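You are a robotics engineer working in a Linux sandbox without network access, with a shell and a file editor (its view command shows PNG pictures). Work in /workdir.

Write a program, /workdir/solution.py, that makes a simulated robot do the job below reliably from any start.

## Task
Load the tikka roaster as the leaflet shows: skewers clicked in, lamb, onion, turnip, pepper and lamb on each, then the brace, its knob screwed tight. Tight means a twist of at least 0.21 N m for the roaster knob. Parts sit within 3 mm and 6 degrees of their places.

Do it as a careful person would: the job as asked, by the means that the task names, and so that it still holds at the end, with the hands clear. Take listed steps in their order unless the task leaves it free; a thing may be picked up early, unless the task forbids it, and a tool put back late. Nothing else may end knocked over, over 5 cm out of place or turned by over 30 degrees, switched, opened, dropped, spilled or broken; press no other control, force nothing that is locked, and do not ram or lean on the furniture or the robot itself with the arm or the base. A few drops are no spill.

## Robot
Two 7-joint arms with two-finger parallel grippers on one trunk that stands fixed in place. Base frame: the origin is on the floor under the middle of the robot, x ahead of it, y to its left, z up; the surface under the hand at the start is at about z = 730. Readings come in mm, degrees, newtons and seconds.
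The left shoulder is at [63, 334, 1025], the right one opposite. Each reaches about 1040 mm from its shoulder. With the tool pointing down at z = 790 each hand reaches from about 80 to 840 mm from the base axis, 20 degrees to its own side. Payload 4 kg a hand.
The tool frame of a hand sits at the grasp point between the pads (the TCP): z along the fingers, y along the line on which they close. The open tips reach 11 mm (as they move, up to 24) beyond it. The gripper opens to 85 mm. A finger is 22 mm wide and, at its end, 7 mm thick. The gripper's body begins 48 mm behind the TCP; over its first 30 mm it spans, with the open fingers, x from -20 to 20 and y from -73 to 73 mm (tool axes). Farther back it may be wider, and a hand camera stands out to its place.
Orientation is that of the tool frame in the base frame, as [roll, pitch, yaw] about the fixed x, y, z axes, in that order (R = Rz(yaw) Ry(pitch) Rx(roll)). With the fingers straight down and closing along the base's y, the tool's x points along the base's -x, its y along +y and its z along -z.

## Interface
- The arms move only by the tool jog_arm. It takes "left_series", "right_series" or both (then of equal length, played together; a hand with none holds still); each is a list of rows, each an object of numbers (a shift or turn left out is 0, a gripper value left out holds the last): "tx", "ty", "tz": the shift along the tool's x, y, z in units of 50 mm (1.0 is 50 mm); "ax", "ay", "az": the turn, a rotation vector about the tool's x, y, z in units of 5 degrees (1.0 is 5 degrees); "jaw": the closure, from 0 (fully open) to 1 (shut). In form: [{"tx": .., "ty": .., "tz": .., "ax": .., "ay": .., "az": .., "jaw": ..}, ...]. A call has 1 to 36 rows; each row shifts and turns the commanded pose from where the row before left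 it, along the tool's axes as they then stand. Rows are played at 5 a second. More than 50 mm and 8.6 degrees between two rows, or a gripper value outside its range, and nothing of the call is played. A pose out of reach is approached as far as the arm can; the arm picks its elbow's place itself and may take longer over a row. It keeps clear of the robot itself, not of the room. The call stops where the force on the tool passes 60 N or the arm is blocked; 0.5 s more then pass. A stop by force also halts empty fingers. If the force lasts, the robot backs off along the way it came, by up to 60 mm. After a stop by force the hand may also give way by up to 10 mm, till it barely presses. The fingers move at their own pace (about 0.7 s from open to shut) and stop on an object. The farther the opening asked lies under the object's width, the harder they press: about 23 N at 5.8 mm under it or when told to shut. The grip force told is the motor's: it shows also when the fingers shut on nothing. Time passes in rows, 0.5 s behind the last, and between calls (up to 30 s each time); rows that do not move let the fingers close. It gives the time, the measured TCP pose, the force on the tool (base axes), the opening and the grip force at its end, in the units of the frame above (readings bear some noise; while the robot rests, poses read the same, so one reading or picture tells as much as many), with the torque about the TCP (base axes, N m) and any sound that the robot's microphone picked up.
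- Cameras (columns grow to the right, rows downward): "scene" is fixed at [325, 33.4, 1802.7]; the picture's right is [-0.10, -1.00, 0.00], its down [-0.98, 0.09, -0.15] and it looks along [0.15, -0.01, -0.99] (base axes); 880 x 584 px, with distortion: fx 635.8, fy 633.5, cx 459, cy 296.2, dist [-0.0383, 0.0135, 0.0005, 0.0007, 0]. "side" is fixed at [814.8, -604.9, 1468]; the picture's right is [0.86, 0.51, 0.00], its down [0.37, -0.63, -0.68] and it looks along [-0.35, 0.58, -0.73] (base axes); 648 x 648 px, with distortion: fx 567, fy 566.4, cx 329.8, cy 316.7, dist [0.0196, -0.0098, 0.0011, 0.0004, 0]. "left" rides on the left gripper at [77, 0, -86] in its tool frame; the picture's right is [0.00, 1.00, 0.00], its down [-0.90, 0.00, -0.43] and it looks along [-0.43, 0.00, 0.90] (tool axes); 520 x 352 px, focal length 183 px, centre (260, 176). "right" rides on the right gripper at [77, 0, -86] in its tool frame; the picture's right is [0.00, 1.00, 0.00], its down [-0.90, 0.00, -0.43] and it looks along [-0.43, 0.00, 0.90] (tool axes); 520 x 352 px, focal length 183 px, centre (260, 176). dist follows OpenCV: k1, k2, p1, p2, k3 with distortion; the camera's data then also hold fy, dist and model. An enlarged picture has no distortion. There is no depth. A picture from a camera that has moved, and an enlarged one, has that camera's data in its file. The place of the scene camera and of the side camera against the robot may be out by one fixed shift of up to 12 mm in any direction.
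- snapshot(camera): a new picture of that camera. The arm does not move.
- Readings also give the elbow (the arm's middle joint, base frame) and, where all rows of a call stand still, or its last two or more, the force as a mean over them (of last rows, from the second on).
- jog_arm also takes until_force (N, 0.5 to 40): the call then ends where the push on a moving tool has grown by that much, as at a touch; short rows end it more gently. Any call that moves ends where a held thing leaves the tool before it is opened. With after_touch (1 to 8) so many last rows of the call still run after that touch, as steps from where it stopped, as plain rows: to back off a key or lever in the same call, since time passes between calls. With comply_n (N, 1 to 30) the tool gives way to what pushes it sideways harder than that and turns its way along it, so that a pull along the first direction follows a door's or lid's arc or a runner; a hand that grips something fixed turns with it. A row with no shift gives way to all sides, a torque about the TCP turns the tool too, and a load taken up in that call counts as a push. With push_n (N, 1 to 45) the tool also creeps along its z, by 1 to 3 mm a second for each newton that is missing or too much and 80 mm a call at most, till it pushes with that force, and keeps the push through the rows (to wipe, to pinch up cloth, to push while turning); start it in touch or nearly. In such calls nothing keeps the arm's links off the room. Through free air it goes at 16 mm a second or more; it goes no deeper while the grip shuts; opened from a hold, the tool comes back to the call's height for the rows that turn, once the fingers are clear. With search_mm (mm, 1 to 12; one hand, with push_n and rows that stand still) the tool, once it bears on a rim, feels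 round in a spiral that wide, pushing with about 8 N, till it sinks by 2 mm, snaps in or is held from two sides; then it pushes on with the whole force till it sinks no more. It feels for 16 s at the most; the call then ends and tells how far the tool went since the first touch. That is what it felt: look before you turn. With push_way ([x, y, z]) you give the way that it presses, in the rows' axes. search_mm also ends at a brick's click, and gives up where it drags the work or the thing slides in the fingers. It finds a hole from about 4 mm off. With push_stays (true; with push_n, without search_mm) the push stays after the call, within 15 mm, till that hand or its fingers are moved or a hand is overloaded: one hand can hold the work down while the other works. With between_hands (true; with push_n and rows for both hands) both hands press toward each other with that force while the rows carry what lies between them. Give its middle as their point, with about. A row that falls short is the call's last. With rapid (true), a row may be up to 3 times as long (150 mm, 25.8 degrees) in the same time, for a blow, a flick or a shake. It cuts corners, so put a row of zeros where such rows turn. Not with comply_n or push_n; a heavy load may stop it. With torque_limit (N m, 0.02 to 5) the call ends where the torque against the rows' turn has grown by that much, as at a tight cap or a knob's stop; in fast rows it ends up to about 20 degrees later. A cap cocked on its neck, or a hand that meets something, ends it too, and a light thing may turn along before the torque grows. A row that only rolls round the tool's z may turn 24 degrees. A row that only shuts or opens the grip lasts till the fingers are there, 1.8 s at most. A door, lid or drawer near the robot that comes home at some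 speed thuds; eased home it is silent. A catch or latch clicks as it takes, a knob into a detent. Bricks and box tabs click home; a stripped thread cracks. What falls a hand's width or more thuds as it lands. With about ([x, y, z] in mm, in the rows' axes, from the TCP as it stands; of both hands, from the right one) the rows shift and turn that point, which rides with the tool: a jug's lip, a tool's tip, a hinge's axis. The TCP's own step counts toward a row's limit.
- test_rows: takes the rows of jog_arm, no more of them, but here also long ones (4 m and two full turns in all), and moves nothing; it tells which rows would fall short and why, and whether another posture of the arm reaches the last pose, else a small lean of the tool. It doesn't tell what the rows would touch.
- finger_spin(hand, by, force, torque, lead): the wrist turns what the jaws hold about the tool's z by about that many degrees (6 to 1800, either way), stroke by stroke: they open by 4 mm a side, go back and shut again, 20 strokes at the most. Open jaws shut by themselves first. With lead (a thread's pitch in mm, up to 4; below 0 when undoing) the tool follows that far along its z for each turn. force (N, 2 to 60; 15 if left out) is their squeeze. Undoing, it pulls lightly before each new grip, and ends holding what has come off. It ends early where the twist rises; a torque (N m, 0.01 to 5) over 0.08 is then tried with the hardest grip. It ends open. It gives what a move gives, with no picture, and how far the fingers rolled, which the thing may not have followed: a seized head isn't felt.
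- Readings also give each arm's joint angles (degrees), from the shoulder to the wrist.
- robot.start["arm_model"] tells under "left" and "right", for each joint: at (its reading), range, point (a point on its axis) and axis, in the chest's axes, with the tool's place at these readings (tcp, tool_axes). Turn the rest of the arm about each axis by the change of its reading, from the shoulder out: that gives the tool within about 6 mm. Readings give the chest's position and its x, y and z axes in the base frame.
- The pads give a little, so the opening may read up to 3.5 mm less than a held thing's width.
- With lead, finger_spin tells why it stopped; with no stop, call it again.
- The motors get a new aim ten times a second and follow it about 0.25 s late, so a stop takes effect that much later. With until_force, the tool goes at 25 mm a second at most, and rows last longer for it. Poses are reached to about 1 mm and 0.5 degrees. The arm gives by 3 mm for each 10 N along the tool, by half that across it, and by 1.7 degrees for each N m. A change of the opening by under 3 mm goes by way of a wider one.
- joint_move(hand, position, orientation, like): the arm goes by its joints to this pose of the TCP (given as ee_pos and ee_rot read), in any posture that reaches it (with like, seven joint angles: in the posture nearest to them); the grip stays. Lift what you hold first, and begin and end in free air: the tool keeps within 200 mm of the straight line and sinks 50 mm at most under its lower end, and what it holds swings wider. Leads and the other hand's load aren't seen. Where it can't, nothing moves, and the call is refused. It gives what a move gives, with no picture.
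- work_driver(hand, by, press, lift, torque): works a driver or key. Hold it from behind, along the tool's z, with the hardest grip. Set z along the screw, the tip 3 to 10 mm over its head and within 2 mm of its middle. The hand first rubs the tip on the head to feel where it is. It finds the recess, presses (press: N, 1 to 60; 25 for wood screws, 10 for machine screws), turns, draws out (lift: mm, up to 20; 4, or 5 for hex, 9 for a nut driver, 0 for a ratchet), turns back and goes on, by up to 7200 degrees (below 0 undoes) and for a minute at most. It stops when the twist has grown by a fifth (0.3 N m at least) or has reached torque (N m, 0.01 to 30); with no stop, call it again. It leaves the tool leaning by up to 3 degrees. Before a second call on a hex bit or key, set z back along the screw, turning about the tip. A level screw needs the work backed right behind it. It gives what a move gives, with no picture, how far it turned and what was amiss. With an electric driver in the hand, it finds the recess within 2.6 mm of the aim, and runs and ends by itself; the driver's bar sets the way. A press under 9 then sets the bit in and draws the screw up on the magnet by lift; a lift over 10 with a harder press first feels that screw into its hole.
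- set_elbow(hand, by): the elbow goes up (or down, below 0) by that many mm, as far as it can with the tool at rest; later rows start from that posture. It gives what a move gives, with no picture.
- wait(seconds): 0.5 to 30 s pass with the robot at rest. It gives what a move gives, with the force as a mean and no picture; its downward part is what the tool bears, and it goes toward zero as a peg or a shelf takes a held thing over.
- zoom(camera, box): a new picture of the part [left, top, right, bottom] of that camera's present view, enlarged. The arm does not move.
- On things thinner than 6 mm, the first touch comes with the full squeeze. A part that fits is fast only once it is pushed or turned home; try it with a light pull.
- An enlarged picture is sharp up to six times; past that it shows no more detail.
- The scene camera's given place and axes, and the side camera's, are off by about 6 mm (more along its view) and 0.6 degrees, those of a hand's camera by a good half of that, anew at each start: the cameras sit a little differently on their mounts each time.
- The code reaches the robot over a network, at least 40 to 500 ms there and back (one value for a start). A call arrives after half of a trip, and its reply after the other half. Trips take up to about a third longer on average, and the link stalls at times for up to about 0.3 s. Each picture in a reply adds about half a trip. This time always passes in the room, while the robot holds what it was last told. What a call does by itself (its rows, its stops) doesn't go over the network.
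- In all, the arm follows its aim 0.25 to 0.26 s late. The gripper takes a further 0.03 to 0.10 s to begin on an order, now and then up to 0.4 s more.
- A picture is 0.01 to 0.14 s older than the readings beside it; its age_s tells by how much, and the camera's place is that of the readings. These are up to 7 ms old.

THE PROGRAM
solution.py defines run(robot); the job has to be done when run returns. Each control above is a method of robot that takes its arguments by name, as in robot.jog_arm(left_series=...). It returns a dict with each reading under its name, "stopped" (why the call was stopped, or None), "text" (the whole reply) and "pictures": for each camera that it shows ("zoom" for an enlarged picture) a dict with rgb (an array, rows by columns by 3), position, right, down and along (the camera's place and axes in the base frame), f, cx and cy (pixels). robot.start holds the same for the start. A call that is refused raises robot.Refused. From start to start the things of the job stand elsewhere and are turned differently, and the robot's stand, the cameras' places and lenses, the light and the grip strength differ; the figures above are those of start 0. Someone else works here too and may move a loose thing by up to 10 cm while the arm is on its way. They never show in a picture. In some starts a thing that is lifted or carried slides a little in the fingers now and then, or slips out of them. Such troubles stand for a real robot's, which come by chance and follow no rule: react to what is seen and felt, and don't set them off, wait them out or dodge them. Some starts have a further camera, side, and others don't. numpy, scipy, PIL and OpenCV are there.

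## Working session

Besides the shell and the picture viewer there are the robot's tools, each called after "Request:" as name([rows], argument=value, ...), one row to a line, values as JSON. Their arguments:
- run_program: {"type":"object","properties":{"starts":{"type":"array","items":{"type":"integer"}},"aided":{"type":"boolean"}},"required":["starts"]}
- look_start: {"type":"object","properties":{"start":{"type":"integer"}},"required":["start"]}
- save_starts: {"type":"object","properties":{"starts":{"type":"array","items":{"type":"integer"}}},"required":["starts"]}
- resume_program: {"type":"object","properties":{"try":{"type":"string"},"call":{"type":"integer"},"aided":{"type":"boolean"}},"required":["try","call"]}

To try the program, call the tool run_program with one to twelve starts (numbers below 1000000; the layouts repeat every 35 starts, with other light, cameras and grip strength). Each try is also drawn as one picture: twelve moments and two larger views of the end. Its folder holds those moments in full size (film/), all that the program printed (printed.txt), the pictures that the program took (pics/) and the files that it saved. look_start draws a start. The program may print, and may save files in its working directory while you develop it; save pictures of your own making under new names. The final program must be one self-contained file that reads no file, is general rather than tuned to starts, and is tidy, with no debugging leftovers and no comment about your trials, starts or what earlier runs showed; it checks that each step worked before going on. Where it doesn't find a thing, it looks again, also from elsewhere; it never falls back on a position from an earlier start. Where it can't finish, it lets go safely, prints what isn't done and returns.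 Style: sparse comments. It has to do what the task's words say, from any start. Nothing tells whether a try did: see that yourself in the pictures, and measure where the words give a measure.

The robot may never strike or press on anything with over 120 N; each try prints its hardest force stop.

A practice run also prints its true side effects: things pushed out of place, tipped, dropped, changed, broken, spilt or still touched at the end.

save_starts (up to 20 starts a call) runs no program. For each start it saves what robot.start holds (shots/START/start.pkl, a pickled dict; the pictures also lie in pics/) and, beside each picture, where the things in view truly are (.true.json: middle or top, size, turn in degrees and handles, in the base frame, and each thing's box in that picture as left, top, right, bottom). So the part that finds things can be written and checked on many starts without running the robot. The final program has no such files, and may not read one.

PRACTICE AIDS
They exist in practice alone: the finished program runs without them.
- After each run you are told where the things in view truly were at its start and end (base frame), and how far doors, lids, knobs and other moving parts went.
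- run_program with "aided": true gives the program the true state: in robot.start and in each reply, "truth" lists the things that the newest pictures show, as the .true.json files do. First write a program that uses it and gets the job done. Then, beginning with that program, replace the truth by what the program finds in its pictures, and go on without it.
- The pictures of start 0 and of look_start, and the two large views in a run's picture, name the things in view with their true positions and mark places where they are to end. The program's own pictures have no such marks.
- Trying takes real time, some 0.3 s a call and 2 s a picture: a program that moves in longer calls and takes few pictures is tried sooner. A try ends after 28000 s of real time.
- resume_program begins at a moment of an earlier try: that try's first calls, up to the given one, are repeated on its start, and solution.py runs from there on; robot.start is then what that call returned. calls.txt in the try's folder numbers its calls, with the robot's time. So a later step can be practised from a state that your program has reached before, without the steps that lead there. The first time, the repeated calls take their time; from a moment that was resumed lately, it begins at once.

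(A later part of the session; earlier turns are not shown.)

```bash
cd /workdir; cat src/d_parts.py
```

```text
class Part:
    """Something to be fitted. Its z points up once it is in place.
    A hold is a handle, a turn of the hand and a cost; tilts and margins (of the opening) map to costs."""

    turns, handle, focus = ALL_ROUND, np.zeros(3), np.zeros(3)
    firm, thin, clearance = True, False, 1.5
    slides, pivots, play, clear = [0], [0], 1.5, 0.45

    def __init__(self, pose, doubt=0.0):
        self.pose, self.doubt = pose, doubt
        self.floors, self.bumps = [TABLE], np.zeros((0, 4))
        self.held = self.origin = self.lay = None

    @property
    def holds(self):
        return [(self.handle, np.eye(3), 0)]

    @property
    def middle(self):
        return apply(self.pose, self.focus[None])[0]

    @property
    def at(self):
        return self.pose[:3, 3]

    @property
    def hulls(self):
        return box_corners(self.box[None])

    def beside(self, other):
        return norm((self.middle - other.middle)[:2]) < 24

    def fit(self, shots, spread, reaches):
        """Moves the pose onto the pictures' edges; returns the share of the outline that lies on them."""
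        def model(x, shot):
            pose = nudged(self.pose, x, self.handle)
            return placed(pose, self.outline(seen_from(pose, shot)))

        x, quality = fit_outline(shots, model, np.zeros(6), spread, reaches)
        self.pose = nudged(self.pose, x, self.handle)
        return quality

    def shows(self, shot):
        """Whether the picture shows the part at its pose."""
        return type(self)(self.pose).fit([shot], [1, 1, 1, 0.5, 0.5, 0.5], [2, 1.5]) > 0.35

    def best_of(self, shots, poses, slack):
        poses = poses.reshape(-1, 4, 4)
        scores = sum(edge_score([shot], self.outline(seen_from(self.pose, shot)), poses, slack) for shot in shots)
        self.pose = poses[scores.argmax()]

    def span(self, held):
        """The width between the fingers."""
        return self.width

    def follow(self, shot):
        """Moves a held part's pose only if the picture clearly shows that it has slid by more than its play."""
        before, closing = self.pose, shot.tool[:3, 1] @ self.pose[:3, :3]
        pivoted = before @ frame(self.handle, rotation(np.outer(self.pivots, closing))) @ frame(-self.handle)
        self.best_of([shot], pivoted[:, None] @ frame(np.outer(self.slides, np.cross(closing, UP))), 0.6)
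        if self.fit([shot], self.looseness, [2, 1.5, 1.2]) < self.clear or norm((self.pose - before)[:3, 3]) < self.play:
            self.pose = before


class Skewer(Part):
    kind, width, radius, handle = "skewer", 4.8, 90, 112 * UP
    tilts, margins = {12: 0.1, 20: 0, 30: 0.5, 65: 1.5}, {15: 0}
    pivots, play, clear, looseness = np.arange(-6, 6, 0.25), 2.0, 0.6, [0.5, 0.3, 1.5, 0.3, 1, 0.01]
    box = np.array([[-10, -10, -26], [10, 10, ROD]])
    hulls = box_corners(np.array([[[-11, -11, -15], [11, 11, 1]], [[-3, -3, 0], [3, 3, ROD]]]))
    body = np.vstack([column(0 * UP, (ROD - 2.5) * UP, 2.5), balls(-7 * UP, 11)])

    @staticmethod
    def rod(foot, top, eye):
        return np.vstack([flanks(foot, top - 13 * UP, [2.5], 14, eye),
                          flanks(top - 11 * UP, top - 2 * UP, [2.3, 1.0], 3, eye)])

    def outline(self, eye):
        return np.vstack([circle(-1 * UP, 10, 36), self.rod(8 * UP, ROD * UP, eye)])

    @classmethod
    def search(cls, scene, shots, centre, reach):
        stand, score = find_stand(shots, centre, reach)
        if score < 0.5:
            return []
        scene.stand = stand
        holes = stand @ frame(np.outer([-50, 0, 50], [0, 1, 0]) + 13.7 * UP)
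        wood = [np.nan_to_num(colour_share("wood", shots, grid(hole[:3, 3], 5, 1)), nan=1).mean() for hole in holes]
        return [cls(hole) for hole, share in zip(holes, wood) if share < 0.5]

    def locate(self, scene, shots):
        self.pose = frame(self.at)
        self.best_of(shots, shifted(self.pose, grid(np.zeros(3), 7, 1)), 1.5)
        self.best_of(shots, frame(self.at, rotation(grid(np.zeros(3), 5, 0.4).reshape(-1, 3))), 1.0)
        quality = self.fit(shots, [3, 3, 0.3, 1.5, 1.5, 0.01], [3, 2, 1.5, 1])
        self.origin = self.pose
        return quality > 0.35 and self.shows(shots[-1])


def brace_plan():
    end, hole = SOCKETS[0], [1, 1, 1, -1, -1, -1, 1]
    arm = np.vstack([line([45, 6, 0], [17, 6, 0], 10), line([17, -6, 0], [45, -6, 0], 10), circle(end, 4, 10) * hole,
                     np.delete(circle(end, 11, 24), range(10, 15), 0), circle(np.zeros(3), 16, 36)[3:10]])
    return np.vstack([circle(np.zeros(3), 4.5, 12) * hole] + [placed(frame(R=R @ spin(2, 180)), arm) for R in THIRDS])


class Brace(Part):
    kind, width, radius, handle, thin = "brace", 11.8, 75, np.array([-31.0, 0, -2]), True
    turns, tilts, margins = THIRDS, {0: 0.15, 12: 0, 24: 0.3, 40: 1}, {14: 0}
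    slides, pivots, play, looseness = np.arange(-7, 8), np.arange(-16, 17, 2), 0.3, [2, 0.7, 1, 1, 3, 2]
    plan, box = brace_plan(), np.array([[-67, -67, -4], [67, 67, 0]])
    hulls = apply(frame(R=THIRDS)[:, None], box_corners(np.array([[[-68, -12, -4], [14, 12, 0]]])))[:, 0]
    body = np.vstack([balls(circle(-11 * UP, 23, 16)[:, :3], 11), balls(-11 * UP, 11)]
                     + [column(-4 * UP, -1.1 * end - 4 * UP, 5) for end in SOCKETS])

    def outline(self, eye):
        return silhouette(self.plan, 4, eye)

    @classmethod
    def search(cls, scene, shots, centre, reach):
        points = grid(centre + 22.4 * UP, reach, 2)
        puck = spread_over(colour_share("wood", shots, points), disc(15))
        pose, score = match_flat(shots, cls.plan, points, np.arange(0, 120, 4), np.minimum(2 * puck, 0.5) - 0.5)[0]
        return [cls(pose)] if score > 0.4 else []

    def locate(self, scene, shots):
        turned = self.pose @ frame(R=spin(2, np.arange(-6, 7, 3)))
        self.best_of(shots, shifted(turned[:, None, None], grid(np.zeros(3), 6, 1.5)), 1.5)
        quality = self.fit(shots, [4, 4, 2, 0.3, 0.3, 3], [3, 2, 1.5, 1])
        self.floors = [self.at[2] - 4 - self.clearance]
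        self.origin = self.pose
        return quality > 0.35 and self.shows(shots[-1])


class Fallen:
    """A steel part that may lie anyhow: flat turns it level, and its anchors may each be at another height."""

    thin, play, clear, pivots = True, 0.5, 0.5, np.arange(-16, 16, 0.5)

    @classmethod
    def match(cls, shot, shots, points, turns):
        """Matches the outline flat in one picture, then sets it at the heights on which all pictures agree."""
        model = placed(cls.flat, cls(cls.flat).outline(900 * cls.flat[2, :3]))
        for pose, score in match_flat([shot], model, points, turns)[:2]:
            views = [view for view in shots if np.isfinite(view.colours(apply(pose, model[:, :3]))).mean() > 0.5]
            if score > 0.3 and len(views) > 1:
                part = cls(pose @ cls.flat)
                anchors = shot.on_level(shot.project(apply(part.pose, cls.anchors)), pose[2, 3] + cls.rises[..., None])
                part.best_of(views, rigid(cls.anchors, anchors), 1.5)
                part.doubt = 1.5 * (1 - part.fit(views, cls.freedom, [3, 2, 1.5]))
                part.doubt += np.nanmean(colour_share("board", views, apply(part.pose, cls.steel)))
                yield part

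    @classmethod
    def search(cls, scene, shots, centre, reach):
        found = []
        for shot, level in product(shots, cls.levels):
            points = grid(centre + level * UP, reach, 2)
            rows, columns = np.nonzero(np.isfinite(views_of([shot], points, 1.3)[0, ..., 0]))
            if len(rows) > 3000:
                found += cls.match(shot, shots, points[min(rows):max(rows), min(columns):max(columns)], cls.headings)
        distinct = []
        for part in sorted(found, key=lambda part: part.doubt):
            if part.doubt < 0.9 and part.middle[2] > TABLE - 8 and not any(part.beside(other) for other in distinct):
                distinct.append(part)
        return distinct

    def locate(self, scene, shots):
        level = self.pose @ inverse(self.flat)
        turns = bearing(level[:3, 0]) + np.arange(-14, 15, 1)
        found = [part for part in self.match(shots[-1], shots, grid(level[:3, 3], 100, 1.25), turns) if part.beside(self)]
        if found:
            self.pose = found[0].pose
        return self.fit(shots, self.freedom, [2, 1.5, 1]) > 0.35 and self.shows(shots[-1])


class FallenSkewer(Fallen, Skewer):
    focus, radius, slides = 55 * UP, 100, np.arange(-6, 6.5)
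    turns, tilts = spin(2, np.arange(0, 360, 10)), {-60: 2, -45: 1.5, 45: 0.3, 55: 0, 65: 0, 78: 0.5, 90: 1}
    holds = [(height * UP, np.eye(3), cost) for height, cost in ((45, 0), (30, 0.3), (70, 0.2), (95, 0.5), (115, 1))]
    flat, levels, headings = frame(R=spin(1, 90)) @ frame(-focus), [14], np.arange(0, 360, 2)
    anchors, freedom = np.array([[0, 0, 0], [0, 10, 0], [0, 0, ROD]]), [3, 3, 3, 3, 3, 0.01]
    steel = np.vstack([np.outer(np.arange(10, 120, 8), UP), circle(-7 * UP, 7, 16)[:, :3]])
    rises = np.array([(foot, foot, tip) for foot, tip in product(range(-18, 30, 2), range(-30, 70, 2))])

    def outline(self, eye):
        foot = [flanks(-12 * UP, -2 * UP, [10], 5, eye), flanks(-25 * UP, -17 * UP, [3], 3, eye)]
        for height, facing in ((0, 1), (-13.4, -1)):
            rim = circle(height * UP, 10, 16)
            foot.append(rim[1::2] if facing * (eye[2] - height) > 0.3 * norm(eye) else
                        circle(height * UP, 10, 16, R=spin(2, bearing(eye) - 79))[:8])
        return np.vstack([self.rod(8 * UP, ROD * UP, eye), *foot])


class FallenBrace(Fallen, Brace):
    tilts = {-20: 1, **Brace.tilts}
    flat, levels, headings = np.eye(4), [12, STUD], np.arange(0, 120, 4)
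    anchors, freedom, steel = SOCKETS, [3] * 6, np.vstack(-np.linspace(0.2, 0.8, 7)[:, None, None] * SOCKETS)
    rises = np.array(list(product(range(-16, 33, 4), repeat=3)))


class Knob(Part):
    kind, width, radius, clearance = "knob", 31.4, 35, 3.0
    tilts, margins = {0: 0, 25: 0, 40: 0.2, 65: 1}, {18: 0, 9: 0.5}
    slides, looseness = np.arange(-7, 7, 0.5), [2, 0.5, 2, 0.1, 1, 0.01]
    box, body = np.array([[-16, -16, -10], [16, 16, 10]]), balls(-4 * UP, 18)

    def outline(self, eye):
        return silhouette(circle(10 * UP, 15.2, 48), 12, eye)

    @classmethod
    def search(cls, scene, shots, centre, reach):
        points = grid(centre + 14 * UP, reach, 2)
        light = np.nanmean(views_of(shots, points, 1.3), (0, -1))
        light = np.where(np.isfinite(light), mean_over(light, disc(4), 0.1), np.nan)
        ring = [np.roll(light, at, (0, 1)) for at in circle(np.zeros(3), 14, 8)[:, :2].round().astype(int)]
        contrast = np.sort(np.nan_to_num(ring - light), 0)[2]
        score = np.minimum(contrast, 1) * spread_over(colour_share("black", shots, points, 1.3), disc(7))
        score[norm(points - scene.roaster.at, axis=-1) < 105] = 0
        return [cls(frame(at - 4 * UP), 1 - value) for at, value in peaks(score, points, 0.4, 40)[:3]]

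    def locate(self, scene, shots):
        self.best_of(shots, shifted(self.pose, grid(np.zeros(3), 8, 1)), 2.0)
        self.fit(shots, [4, 4, 2, 0.01, 0.01, 0.01], [3, 2, 1.5])
        return all(self.shows(shot) for shot in shots)

    def shows(self, shot):
        inner, outer = (np.nanmedian(shot.colours(circle(self.at, radius, 36)[:, :3])) for radius in (10, 24))
        return inner < min(outer - 0.35, -0.6)


class Piece(Part):
    """Food: a box with round corners and edges, pierced along z."""

    firm, radius, margins = False, 45, {16: 0, 8: 0.5}
    turns = np.array([spin(0, flip) @ spin(2, turn) for flip in (0, 180) for turn in range(0, 360, 90)])
    tilts = {-30: 1.8, -15: 1.2, 0: 0.3, 12: 0.1, 22: 0, 30: 0, 40: 0.2, 50: 0.5, 60: 0.8, 70: 1.1, 90: 1.5}
    holds = [(np.zeros(3), spin(2, skew), (skew != 0) * (1.5 + abs(skew) / 60)) for skew in (0, -15, 15, -30, 30, 45)]
    holds.append((np.zeros(3), spin(0, 90), 1))
    slides, looseness = np.arange(-9, 9, 0.5), [1, 1, 0.5, 2, 2, 3]

    def __init__(self, pose, doubt=0.0):
        super().__init__(pose, doubt)
        half = np.array([self.width + 2, self.width + 2, self.height]) / 2
        self.box = np.array([-half, half])
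        self.body = balls(grid(np.zeros(3), half[0] - half[2], half[0] - half[2]), half[2])

    @classmethod
    def search(cls, scene, shots, centre, reach):
        points = grid(centre + 14 * UP, reach, 2)
        share = colour_share(cls.kind, shots, points, 1.3)
        found = []
        for at, score in peaks(mean_over(share, disc(8)) - mean_over(share, disc(17, 13)), points, 0.3, 30):
            piece = cls(frame(at))
            miss = piece.measure([shot for shot in shots if np.isfinite(views_of([shot], at[None], 1.3)).all()])
            piece.pose[:3, 3], piece.doubt = at, 1 - score + miss / 4
            if piece.doubt < 1.4:
                piece.settle(scene, shots)
                found.append(piece)
        return found

    def own(self, view, away):
        return coloured(self.kind, view)

    def signs(self, shot):
        """The planes from the eye that graze the piece, as normals, and the ray to its hole if one shows."""
        scale, uv = shot.scale(self.at), shot.project(self.at)
        cells = grid(np.zeros(3), 40, 0.5)[..., :2]
        view = sample(shot.log, uv + cells * scale)
        away = norm(cells, axis=-1)
        mask = (spread_over(self.own(view, away) & (away < 34), disc(5)) > 0.45).astype(np.uint8)
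        labels = cv2.connectedComponents(mask)[1]
        votes = np.bincount(labels[(away < 15) & (mask > 0)], minlength=2)
        if votes.max() < 400:
            return np.zeros((0, 3)), None
        hull = cv2.convexHull(np.argwhere(np.isin(labels, np.flatnonzero(votes > 150)))[:, ::-1].astype(np.int32))
        corners = hull[:, 0, ::-1]
        outward = spin(2, np.arange(0, 360, 12))[:, :2, 0]
        extreme = corners[(corners @ outward.T).argmax(0)]
        at = uv + (cells[tuple(extreme.T)] + 0.25 * outward) * scale
        clear = np.isfinite(sample(shot.log, at + 2.5 * scale * outward)[:, 0])
        normals = unit(np.cross(shot.rays(at + outward[:, ::-1] * [-1, 1]), shot.rays(at)))

        inside = cv2.fillConvexPoly(np.zeros(mask.shape, np.uint8), hull, 1)
        light = np.where(inside, view[..., 1 if self.kind == "pepper" else 0], np.nan)
        dark = mean_over(light, disc(15, 10), 0.1) - spread_over(light, disc(6))
        dark[spread_over(inside, disc(13)) < 0.93] = 0
        peak = np.unravel_index(dark.argmax(), dark.shape)
        return normals[clear], shot.rays(uv + cells[peak] * scale) if dark[peak] > 0.25 else None

    def extent(self, directions):
        """How far the piece reaches in these directions of its own frame."""
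        half_width, half_height, corners = self.shape
        across = half_width * norm(directions[..., :2], corners, axis=-1)
        return (across ** 1.25 + np.abs(half_height * directions[..., 2]) ** 1.25) ** 0.8

    def span(self, held):
        return self.width + 2 * (self.extent(held[..., 1, :3]) - self.shape[0])

    def outline(self, eye):
        toward = unit(eye)
        around = rotation(np.outer(np.linspace(0, 360, 49), toward)) @ unit(np.cross(toward, [0.3, 1, 0]))
        normals = unit(around + np.outer(self.extent(around), toward) / norm(eye))[:, None]
        rim = (self.extent(normals + 0.02 * np.eye(3)) - self.extent(normals - 0.02 * np.eye(3))) / 0.04
        length = np.r_[0, np.cumsum(norm(np.cross(np.diff(rim, axis=0), toward), axis=1))]
        rim = np.transpose([np.interp(np.linspace(0, length[-1], 49), length, values) for values in rim.T])
        edge = outline((rim[1:] + rim[:-1]) / 2, unit(np.diff(rim, axis=0)))
        return np.vstack([edge, circle((self.height / 2 - 2.5) * UP, 3.6, 12)])

    def measure(self, shots):
        """Fits the pose to the outlines and the hole; returns how far the outlines miss it, in mm."""
        signs = [(shot.eye, *self.signs(shot)) for shot in shots]
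        signs = [sign for sign in signs if len(sign[1]) >= 12]
        if not signs:
            return np.inf
        normals = np.vstack([planes for _, planes, _ in signs])
        offsets = np.concatenate([planes @ eye for eye, planes, _ in signs])

        def misses(R, centre):
            found = [centre @ normals.T + self.extent(normals @ R) - offsets]
            for eye, _, hole in signs:
                facing = (R[..., 2] * unit(eye - centre)).sum(-1, keepdims=True)
                if hole is None:
                    found += [6 * over(np.abs(facing), 0.5)] * 2
                else:
                    mouth = np.sign(facing) * np.clip((np.sqrt(over(1, facing ** 2)) - 0.08) / 0.22, 0, 1)
                    found += [np.cross(hole, centre + mouth * (self.height / 2 - 2) * R[..., 2] - eye)] * 2
            return np.concatenate(found, -1)

        turns = np.concatenate([spin(2, heading) @ spin(1, tilt) @ spin(2, np.arange(0, 90, 10) - heading)
                                for tilt in range(0, 91, 15) for heading in range(0, 360, 15)])
        weak, usual = np.diag([0.01, 0.01, 0.3]), np.r_[self.at[:2], TABLE + 14]
        centres = (offsets - self.extent(normals @ turns)) @ normals + usual @ weak
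        centres = centres @ inverse(normals.T @ normals + weak)
        best = np.log1p(misses(turns, centres) ** 2).sum(-1).argmin()
        fit = least_squares(lambda x: np.r_[misses(rotation(x[3:]) @ turns[best], x[:3]), (x[:3] - usual) / [40, 40, 14]],
                            np.r_[centres[best], 0, 0, 0], loss="cauchy", f_scale=0.8, x_scale=[1, 1, 1, 4, 4, 4])
        R = rotation(fit.x[3:]) @ turns[best]
        self.pose = frame(fit.x[:3], R if R[2, 2] > 0 else R @ spin(0, 180))
        return np.percentile(np.abs(fit.fun[:len(normals)]), 75)

    def settle(self, scene, shots):
        """Sets the piece square on what it lies on, unless it leans on something."""
        foot = np.r_[self.at[:2], BOARD - 4]
        ring = np.vstack([circle(foot, radius, 48)[:, :3] for radius in (29, 34)])
        other = max(1 - np.nanmean(colour_share(self.kind, shots, ring)), 0.1)
        bare, board = (np.nanmean(colour_share(name, shots, ring)) / other for name in ("bare", "board"))
        even = max(bare, board) > 0.95
        nearest = np.abs(self.pose[2, :3]).argmax()
        upward = self.pose[:3, nearest] * np.sign(self.pose[2, nearest])
        askew = np.degrees(np.arccos(min(upward[2], 1)))
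        level = self.at[2] - (self.height if nearest == 2 else self.width + 1) / 2
        floor = BOARD if (board > bare if even else level > BOARD - 4 and board > 0.15) else TABLE
        self.floors = [TABLE, BOARD]
        if scene.roaster.holds(self.at):
            floor, even, self.floors = TABLE + DISH, False, [TABLE + DISH]
        if even or askew < 12 and abs(level - floor) < 4.5 or askew < 25 and floor == BOARD and level > BOARD - 0.5:
            R = rotation(askew * unit(np.cross(upward, UP))) @ self.pose[:3, :3]
            self.pose = frame(self.at + (floor - level) * UP, R)
            self.floors = [other for other in self.floors if other >= floor]

    def shows(self, shot):
        ring = np.vstack([circle(self.height / 2 * UP, radius, 24)[:, :3] for radius in (8, 10, 12)])
        return np.nanmean(colour_share(self.kind, [shot], apply(self.pose, ring))) > 0.4

    def locate(self, scene, shots):
        seen = self.at
        for shot in shots:
            scene.mask(shot)
        if len(self.signs(shots[-1])[0]) < 12 or self.measure(shots) > 1.5 or norm(self.at - seen) > 30:
            return False
        self.settle(scene, shots)
        if not scene.roaster.holds(self.at):
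            self.bumps = surroundings(shots, self)
        return True


class Lamb(Piece):
    kind, width, height, shape, pinch = "lamb", 33.0, 26.0, (16.8, 13.4, 1.49), 4.5

    def own(self, view, away):
        """Its sheen can have the red board's colour, which counts only where no board is near."""
        if coloured("board", view)[away > 28].mean() > 0.02:
            return coloured("lamb", view)
        return view[..., 0] - view[..., 1] > 0.32


class Onion(Piece):
    kind, width, height, shape, pinch = "onion", 34.0, 16.0, (17.4, 8.3, 1.27), 2.9


class Turnip(Piece):
    kind, width, height, shape, pinch = "turnip", 30.3, 21.0, (15.6, 10.8, 1.22), 3.0


class Pepper(Piece):
    kind, width, height, shape, pinch = "pepper", 35.0, 15.0, (17.7, 7.8, 1.33), 3.8


FOODS = [Lamb, Onion, Turnip, Pepper]
LAYERS = [*FOODS, Lamb]
FALLEN = {Skewer: FallenSkewer, Brace: FallenBrace}


def surroundings(shots, piece):
    """Balls for the boards and for whatever else stands round a piece, from their colours."""
    points = grid(np.r_[piece.at[:2], BOARD - 3], 90, 2)
    bare, board = (colour_share(name, shots, points) for name in ("bare", "board"))
    food = spread_over(sum(colour_share(kind.kind, shots, points) for kind in FOODS) > 0.6, disc(5)) > 0.6
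    free = (spread_over(food, disc(4)) > 0.02) | np.isnan(bare)
    core = (spread_over((board > 0) | free, disc(7)) > 0.93) & (spread_over(board > 0, disc(7)) > 0.3)
    flat = spread_over(core, disc(8)) > 0.01
    other = spread_over((bare == 0) & ~flat & ~free, disc(1.5)) > 0.85
    near = (norm(points - piece.at, axis=-1) < 75) & (np.indices(flat.shape) % 2 == 0).all(0)
    return np.vstack([balls(points[near & flat & (board > 0.6)], 3)]
                     + [balls(points[near & other] + height * UP, 3) for height in (3, 15, 27)])
```

```bash
cd /workdir; cat src/e_scene.py src/f_arm.py
```

```text
class Roaster:
    """The dish with its post; stacks holds None for an empty socket, else the pieces on that skewer."""

    def __init__(self):
        self.pose, self.stacks = None, [None] * 3
        self.braced = self.tight = False

    @property
    def at(self):
        return self.pose[:3, 3]

    def holds(self, point):
        return norm((point - self.at)[:2]) < 88

    def top(self, slot):
        return COLLAR + sum(piece.height for piece in self.stacks[slot])

    def lacking(self):
        """The kinds of the parts still to be fitted, in their order."""
        kinds = [Skewer] * self.stacks.count(None)
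        kinds += [kind for layer, kind in enumerate(LAYERS) for stack in self.stacks if len(stack or []) <= layer]
        return kinds + [Brace] * (not self.braced) + [Knob] * (not self.tight)

    def add(self, part, seat):
        slot = norm(SOCKETS - seat[:3, 3], axis=1).argmin()
        if isinstance(part, Skewer):
            self.stacks[slot] = []
        elif isinstance(part, Piece):
            self.stacks[slot].append(part)
        self.braced |= isinstance(part, Brace)

    def outline(self, eye):
        lines = [circle(RIM * UP, 96, 72, 1), circle(RIM * UP, 92, 48, 1), circle(STUD * UP, 3, 16),
                 flanks((SHOULDER + 5) * UP, (STUD - 3) * UP, [4], 4, eye)]
        if self.braced:
            return np.vstack(lines + [silhouette(placed(self.brace_seats()[0], Brace.plan), 4, eye)])
        lines += [circle(SHOULDER * UP, 7, 20), flanks(100 * UP, (SHOULDER - 4) * UP, [7.3], 12, eye)]
        for slot, socket in enumerate(SOCKETS):
            if self.stacks[slot] is None:
                lines += [circle(socket + BOSS * UP, 4.4, 12, 1), circle(socket + BOSS * UP, 8.85, 16, -1)]
            else:
                lines.append(Skewer.rod(socket + (self.top(slot) + 8) * UP, socket + (COLLAR + ROD) * UP, eye))
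            if self.stacks[slot] == []:
                lines.append(circle(socket + (COLLAR - 1) * UP, 10, 20))
        return np.vstack(lines)

    def hulls(self):
        """What stands up from the dish, as convex bodies."""
        posts = [(np.zeros(3), 8, 12, STUD)]
        for slot, stack in enumerate(self.stacks):
            if stack is not None:
                posts += [(SOCKETS[slot], 3, COLLAR, COLLAR + ROD), (SOCKETS[slot], 10, BOSS, COLLAR)]
            if stack:
                posts.append((SOCKETS[slot], 22, COLLAR, self.top(slot)))
        return [apply(self.pose, np.vstack([circle(at + z * UP, radius, 8)[:, :3] for z in heights]))
                for at, radius, *heights in posts]

    def body(self):
        parts = [balls(circle(z * UP, 93, 100)[:, :3], 3) for z in (8, RIM - 3)]
        parts += [column(12 * UP, (SHOULDER - 5) * UP, 7.3), column(SHOULDER * UP, (STUD - 4) * UP, 4),
                  balls(SOCKETS + 10 * UP, 10)]
        for slot, socket in enumerate(SOCKETS):
            if self.stacks[slot] is not None:
                parts.append(placed_balls(frame(socket + COLLAR * UP), Skewer.body))
            if self.stacks[slot]:
                parts += [column(edge + (COLLAR + 8) * UP, edge + (self.top(slot) - 8) * UP, 8, 8)
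                          for edge in circle(socket, 12, 8)[:, :3]]
        return placed_balls(self.pose, np.vstack(parts))

    def fit(self, shots, reaches, rim_only=False):
        def moved(x):
            return self.pose @ frame([x[0], x[1], 0], spin(2, x[2]))

        def model(x, shot):
            return placed(moved(x), self.outline(seen_from(moved(x), shot))[:72 if rim_only else None])

        x, quality = fit_outline(shots, model, np.zeros(3), [6, 6, 3], reaches)
        self.pose = moved(x)
        return quality

    def find(self, shots):
        """Looks for the black dish anywhere on the counter."""
        points = grid(COUNTER + RIM * UP, COUNTER_REACH, 4)
        black = colour_share("black", shots, points)
        found = peaks(mean_over(black, disc(23, 18)) - mean_over(black, disc(29, 26)), points, 0.45, 150)
        if found:
            self.pose = frame(found[0][0] - RIM * UP, np.eye(3) if self.pose is None else self.pose[:3, :3])
            self.fit(shots, [10, 6, 3], rim_only=True)
        return bool(found)

    def find_turn(self, shots, slack):
        poses = self.pose @ frame(R=spin(2, np.arange(-60, 60, 0.5)))
        scores = sum(edge_score([shot], self.outline(seen_from(self.pose, shot))[120:], poses, slack) for shot in shots)
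        self.pose = poses[scores.argmax()]

    def calibrate(self, camera, shots):
        """Fits the roaster's pose and the camera's mount together; returns whether they fit well."""
        def model(x, shot, count=None):
            camera.mount = nudged(MOUNT, x[4:])
            self.pose = pose @ frame(x[:3], spin(2, x[3]))
            return placed(self.pose, self.outline(seen_from(self.pose, shot))[:count])

        pose = self.pose
        x = fit_outline(shots, lambda x, shot: model(x, shot, 72), np.zeros(10), [10, 10, 1, 0.1, 4, 4, 4, 0.4, 0.4, 0.4],
                        [12, 6, 3])[0]
        model(x, shots[0])
        self.find_turn(shots, 2)
        pose, x[:4] = self.pose, 0
        pose[2, 3] = TABLE
        x, quality = fit_outline(shots, model, x, [5, 5, 0.3, 3, 5, 5, 5, 1, 1, 1], [6, 4, 3, 2, 1, 0.8])
        model(x, shots[0])
        self.pose[2, 3] = TABLE
        camera.calibrated = quality > 0.5
        if not camera.calibrated:
            camera.mount = MOUNT
        return camera.calibrated

    @staticmethod
    def brace_seats():
        return frame((SHOULDER + 4) * UP, THIRDS @ spin(2, 180))

    def goal(self, part):
        """Where this part may go next."""
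        if isinstance(part, Brace):
            return Goal(self, self.brace_seats(), STUD - SHOULDER, 5)
        if isinstance(part, Knob):
            return Goal(self, frame((STUD + 4) * UP, ALL_ROUND), 6, 0)
        layers = [-1 if stack is None else len(stack) for stack in self.stacks]
        slots = np.flatnonzero(np.array(layers) == min(layers))
        if isinstance(part, Skewer):
            height, rise, slack = COLLAR, 13, 0
        else:
            height, rise = self.top(slots[0]) + part.height / 2, COLLAR + ROD - self.top(slots[0])
            slack = rise - 24
        seats = frame(SOCKETS[slots, None] + height * UP, ALL_ROUND).reshape(-1, 4, 4)
        return Goal(self, seats, rise, slack)


class Goal:
    """Seats in a base's frame. A part enters rise above its seat and may be let go slack above it."""

    def __init__(self, base, seats, rise, slack):
        self.base, self.seats, self.rise, self.slack = base, seats, rise, slack
        self.costs = np.zeros(len(seats))

    def shun(self, seat):
        self.costs += 2 * (norm(self.seats - seat, axis=(1, 2)) < 0.8)


class Scene:
    def __init__(self, wall):
        self.roaster, self.wall = Roaster(), wall
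        self.parts, self.misses = [], []
        self.leaflet = self.stand = self.puck = self.bare = None

    def furniture(self):
        """The leaflet's wedge: its face and its two sides."""
        if self.leaflet is None:
            return np.zeros((0, 4))
        edges = np.linspace(LEAFLET[:2], LEAFLET[:1:-1], 26)
        face = balls(np.linspace(edges[:, 0], edges[:, 1], 36), 5)
        sides = [column(top * [1, 1, 0], top, 5, 14) for top in edges[::2].reshape(-1, 3)]
        return placed_balls(self.leaflet, np.vstack([face, *sides]) * [1, 0.985, 1, 1] + [3, 0, -2, 0])

    def obstacles(self, skip=None):
        found = [self.furniture(), self.roaster.body()]
        found += [placed_balls(part.pose, part.body) for part in self.parts if part is not skip]
        if self.stand is not None:
            found.append(placed_balls(self.stand, balls(grid(-8 * UP, (18, 72), 9), 8)))
        if self.puck is not None:
            found.append(placed_balls(self.puck, Brace.body[:17]))
        return np.vstack(found)

    def wall_gap(self, points):
        return (self.wall[:3, 3] - points) @ self.wall[:3, 1]

    def mask(self, shot):
        """Blanks out the leaflet's drawings and what is on the skewers."""
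        shot.hide([apply(self.leaflet, LEAFLET), *self.roaster.hulls()])

    def missed(self, part):
        """The grips that went wrong on such a part in this place."""
        return [grip for other, grip in self.misses if type(other) is type(part) and other.beside(part)]

    def doubt(self, part):
        return part.doubt + 0.25 * len(self.missed(part))

    def search(self, kind, shots, centre=COUNTER, reach=COUNTER_REACH):
        centre = np.r_[centre[:2], TABLE]
        for shot in shots:
            self.mask(shot)
        found = kind.search(self, shots, centre, reach)
        sure = [part for part in found if not self.missed(part)]
        if kind in FALLEN and len(sure) < self.roaster.lacking().count(kind):
            for shot, part in product(shots, sure):
                shot.hide(apply(part.pose, part.hulls))
            found += FALLEN[kind].search(self, shots, centre, reach)
        return [part for part in found if self.wall_gap(part.middle) > 8]

    def resting_place(self, part):
        """Where a part can be put down: its stand, or a bare place within easy reach, upright or as it lay."""
        if part.origin is not None:
            return Goal(Part(part.origin), frame(R=part.turns), 30, 0)
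        points, bare = self.bare
        nearest = cKDTree(self.obstacles(part)[:, :2]).query(points[..., :2])[0]
        score = np.minimum(nearest, 110) - 0.15 * norm(points[..., :2] - [430, 30], axis=-1)
        score -= 400 * (1 - spread_over(bare, disc(10)))
        spot = points[np.unravel_index(score.argmax(), score.shape)]
        seats = frame(R=np.concatenate([ALL_ROUND, ALL_ROUND @ part.lay])) @ frame(-part.focus)
        lowest = apply(seats, part.hulls.reshape(-1, 3))[..., 2].min(-1)
        goal = Goal(Part(frame(spot)), shifted(seats, -np.outer(lowest, UP)), 20, 0)
        goal.costs += np.repeat([100 * isinstance(part, Skewer), 4], len(ALL_ROUND))
        return goal


AXES = ("tx", "ty", "tz", "ax", "ay", "az")
OPEN = 85.2


def turn_between(a, b):
    return Rotation.from_matrix(a[:3, :3].T @ b[:3, :3]).as_rotvec(degrees=True)


class Arm:
    def __init__(self, robot, readings, name):
        self.robot, self.readings, self.name = robot, readings, name
        self.side = 1 if name == "left" else -1
        self.kinematics = Kinematics(self.side, readings["chest position"])
        self.camera = Camera()
        self.rest = frame([350, 320 if name == "left" else -380, TABLE + 280], down(0, 0))
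        self.parked = apply(self.rest, np.array([[0, 0, 0], [0, 0, -150], [0, 0, -310], [-150, 0, -370]]))
        self.load, self.way_out, self.heard = None, [], ""

    def call(self, control, **arguments):
        reply = getattr(self.robot, control)(**arguments)
        self.readings.update(reply)
        self.heard += " ".join(line for line in reply["text"].splitlines() if line.startswith("heard"))
        return reply

    def reading(self, name):
        return np.array(self.readings[f"{self.name}_{name}"], float)

    @property
    def tool(self):
        return frame(self.reading("ee_pos"), Rotation.from_euler("xyz", self.reading("ee_rot"), degrees=True).as_matrix())

    @property
    def joints(self):
        return self.reading("joint angles")

    @property
    def opening(self):
        return float(self.reading("grip_width"))

    @property
    def squeeze(self):
        return float(self.reading("finger_force"))

    @property
    def holding(self):
        return self.squeeze > 1.8 and self.opening > 2

    @property
    def resting(self):
        return norm(self.tool - self.rest) < 15

    def play(self, rows, **options):
        """Plays rows; returns whether they ran to their end."""
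        for first in range(0, len(rows), 36):
            stopped = self.call("jog_arm", **{self.name + "_series": rows[first:first + 36]}, **options)["stopped"]
            self.check_load()
            if stopped:
                return False
        return True

    def check_load(self):
        if self.load and not self.holding:
            raise Setback(f"the {self.load.kind} left the fingers")
        if self.load:
            self.load.pose = self.tool @ self.load.held

    def jog(self, *legs, opening=None, **options):
        """Moves in straight lines; each leg is a pose and the millimetres to a row."""
        rows, at = [], self.tool
        for target, step in legs:
            shift, turn = (target[:3, 3] - at[:3, 3]) @ at[:3, :3], turn_between(at, target)
            count = int(max(norm(shift) / step, norm(turn) / 7)) + 1
            for i in range(count):
                along = shift @ rotation(turn * i / count)
                rows.append(dict(zip(AXES, (np.r_[along / 50, turn / 5] / count).tolist())))
            at = target
        if opening is not None:
            rows[0]["jaw"] = 1 - opening / OPEN
        return self.play(rows + [{}], **options)

    def distance_to(self, target):
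        return norm((self.tool - target)[:3, 3])

    def move(self, *legs, opening=None):
        target = legs[-1][0]
        arrived = self.jog(*legs, opening=opening)
        if arrived and self.distance_to(target) > 6:
            arrived = self.jog((target, 12))
        if not arrived or self.distance_to(target) > 12:
            raise Setback(f"the {self.name} hand didn't get where it was sent")

    def align(self, target):
        for _ in range(3):
            if self.distance_to(target) > 0.6 or norm(turn_between(self.tool, target)) > 0.6:
                self.move((target, 8))

    def swing(self, target, posture):
        angles = Rotation.from_matrix(target[:3, :3]).as_euler("xyz", degrees=True)
        reply = self.call("joint_move", hand=self.name, position=target[:3, 3].tolist(),
                          orientation=angles.tolist(), like=posture.tolist())
        self.check_load()
        if reply["stopped"] or self.distance_to(target) > 12:
            raise Setback(f"the {self.name} arm was stopped on its way")
        self.play([{}])

    def set_opening(self, *widths):
        self.play([{"jaw": 1 - float(np.clip(width / OPEN, 0, 1))} for width in widths] + [{}])

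    def grasp(self, part):
        """Shuts on a part; food is squeezed only as hard as it bears."""
        held = inverse(self.tool) @ part.pose
        span = part.span(held)
        least = min(span, part.width)
        if part.firm:
            self.set_opening(0)
        else:
            asked = span - part.pinch
            self.set_opening(span + 3, asked)
            for _ in range(4):
                if 8 < self.squeeze < 21 or asked < least - 7:
                    break
                asked += -3.1 if self.squeeze < 2.5 else (self.squeeze - 14) / 5.5
                self.set_opening(asked)
        if self.squeeze < 5 or not least - 4 < self.opening < span + 5:
            raise Setback(f"the fingers missed the {part.kind}")
        held[1, 3] -= apply(held, part.handle[None])[0, 1]
        self.load, part.held = part, held

    def release(self, margin):
        opening, self.load = max(self.opening, self.load.width, 11) + margin, None
        self.set_opening(opening)

    def look(self, point=None, radius=None, box=None):
        """A picture of the hand's camera: all of it, a box, or what lies within a radius of a point."""
        if point is not None:
            q = apply(inverse(self.tool @ self.camera.mount), point[None])[0]
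            half = np.clip(radius * FOCAL * norm(q) / q[2] ** 2, 29.5, PICTURE[1] / 2) * PICTURE / PICTURE[1]
            middle = np.clip(q[:2] / q[2] * FOCAL + PICTURE / 2, half, PICTURE - half)
            box = np.r_[middle - half, middle + half].round().astype(int).tolist()
        if box is None:
            picture = self.call("snapshot", camera=self.name)["pictures"][self.name]
        else:
            picture = self.call("zoom", camera=self.name, box=box)["pictures"]["zoom"]
        return Shot(picture, self.camera, self.tool, self.opening)

    def look_past_load(self, *where):
        shot = self.look(*where)
        if self.load:
            shot.hide(apply(self.load.pose, self.load.hulls))
        return shot
```

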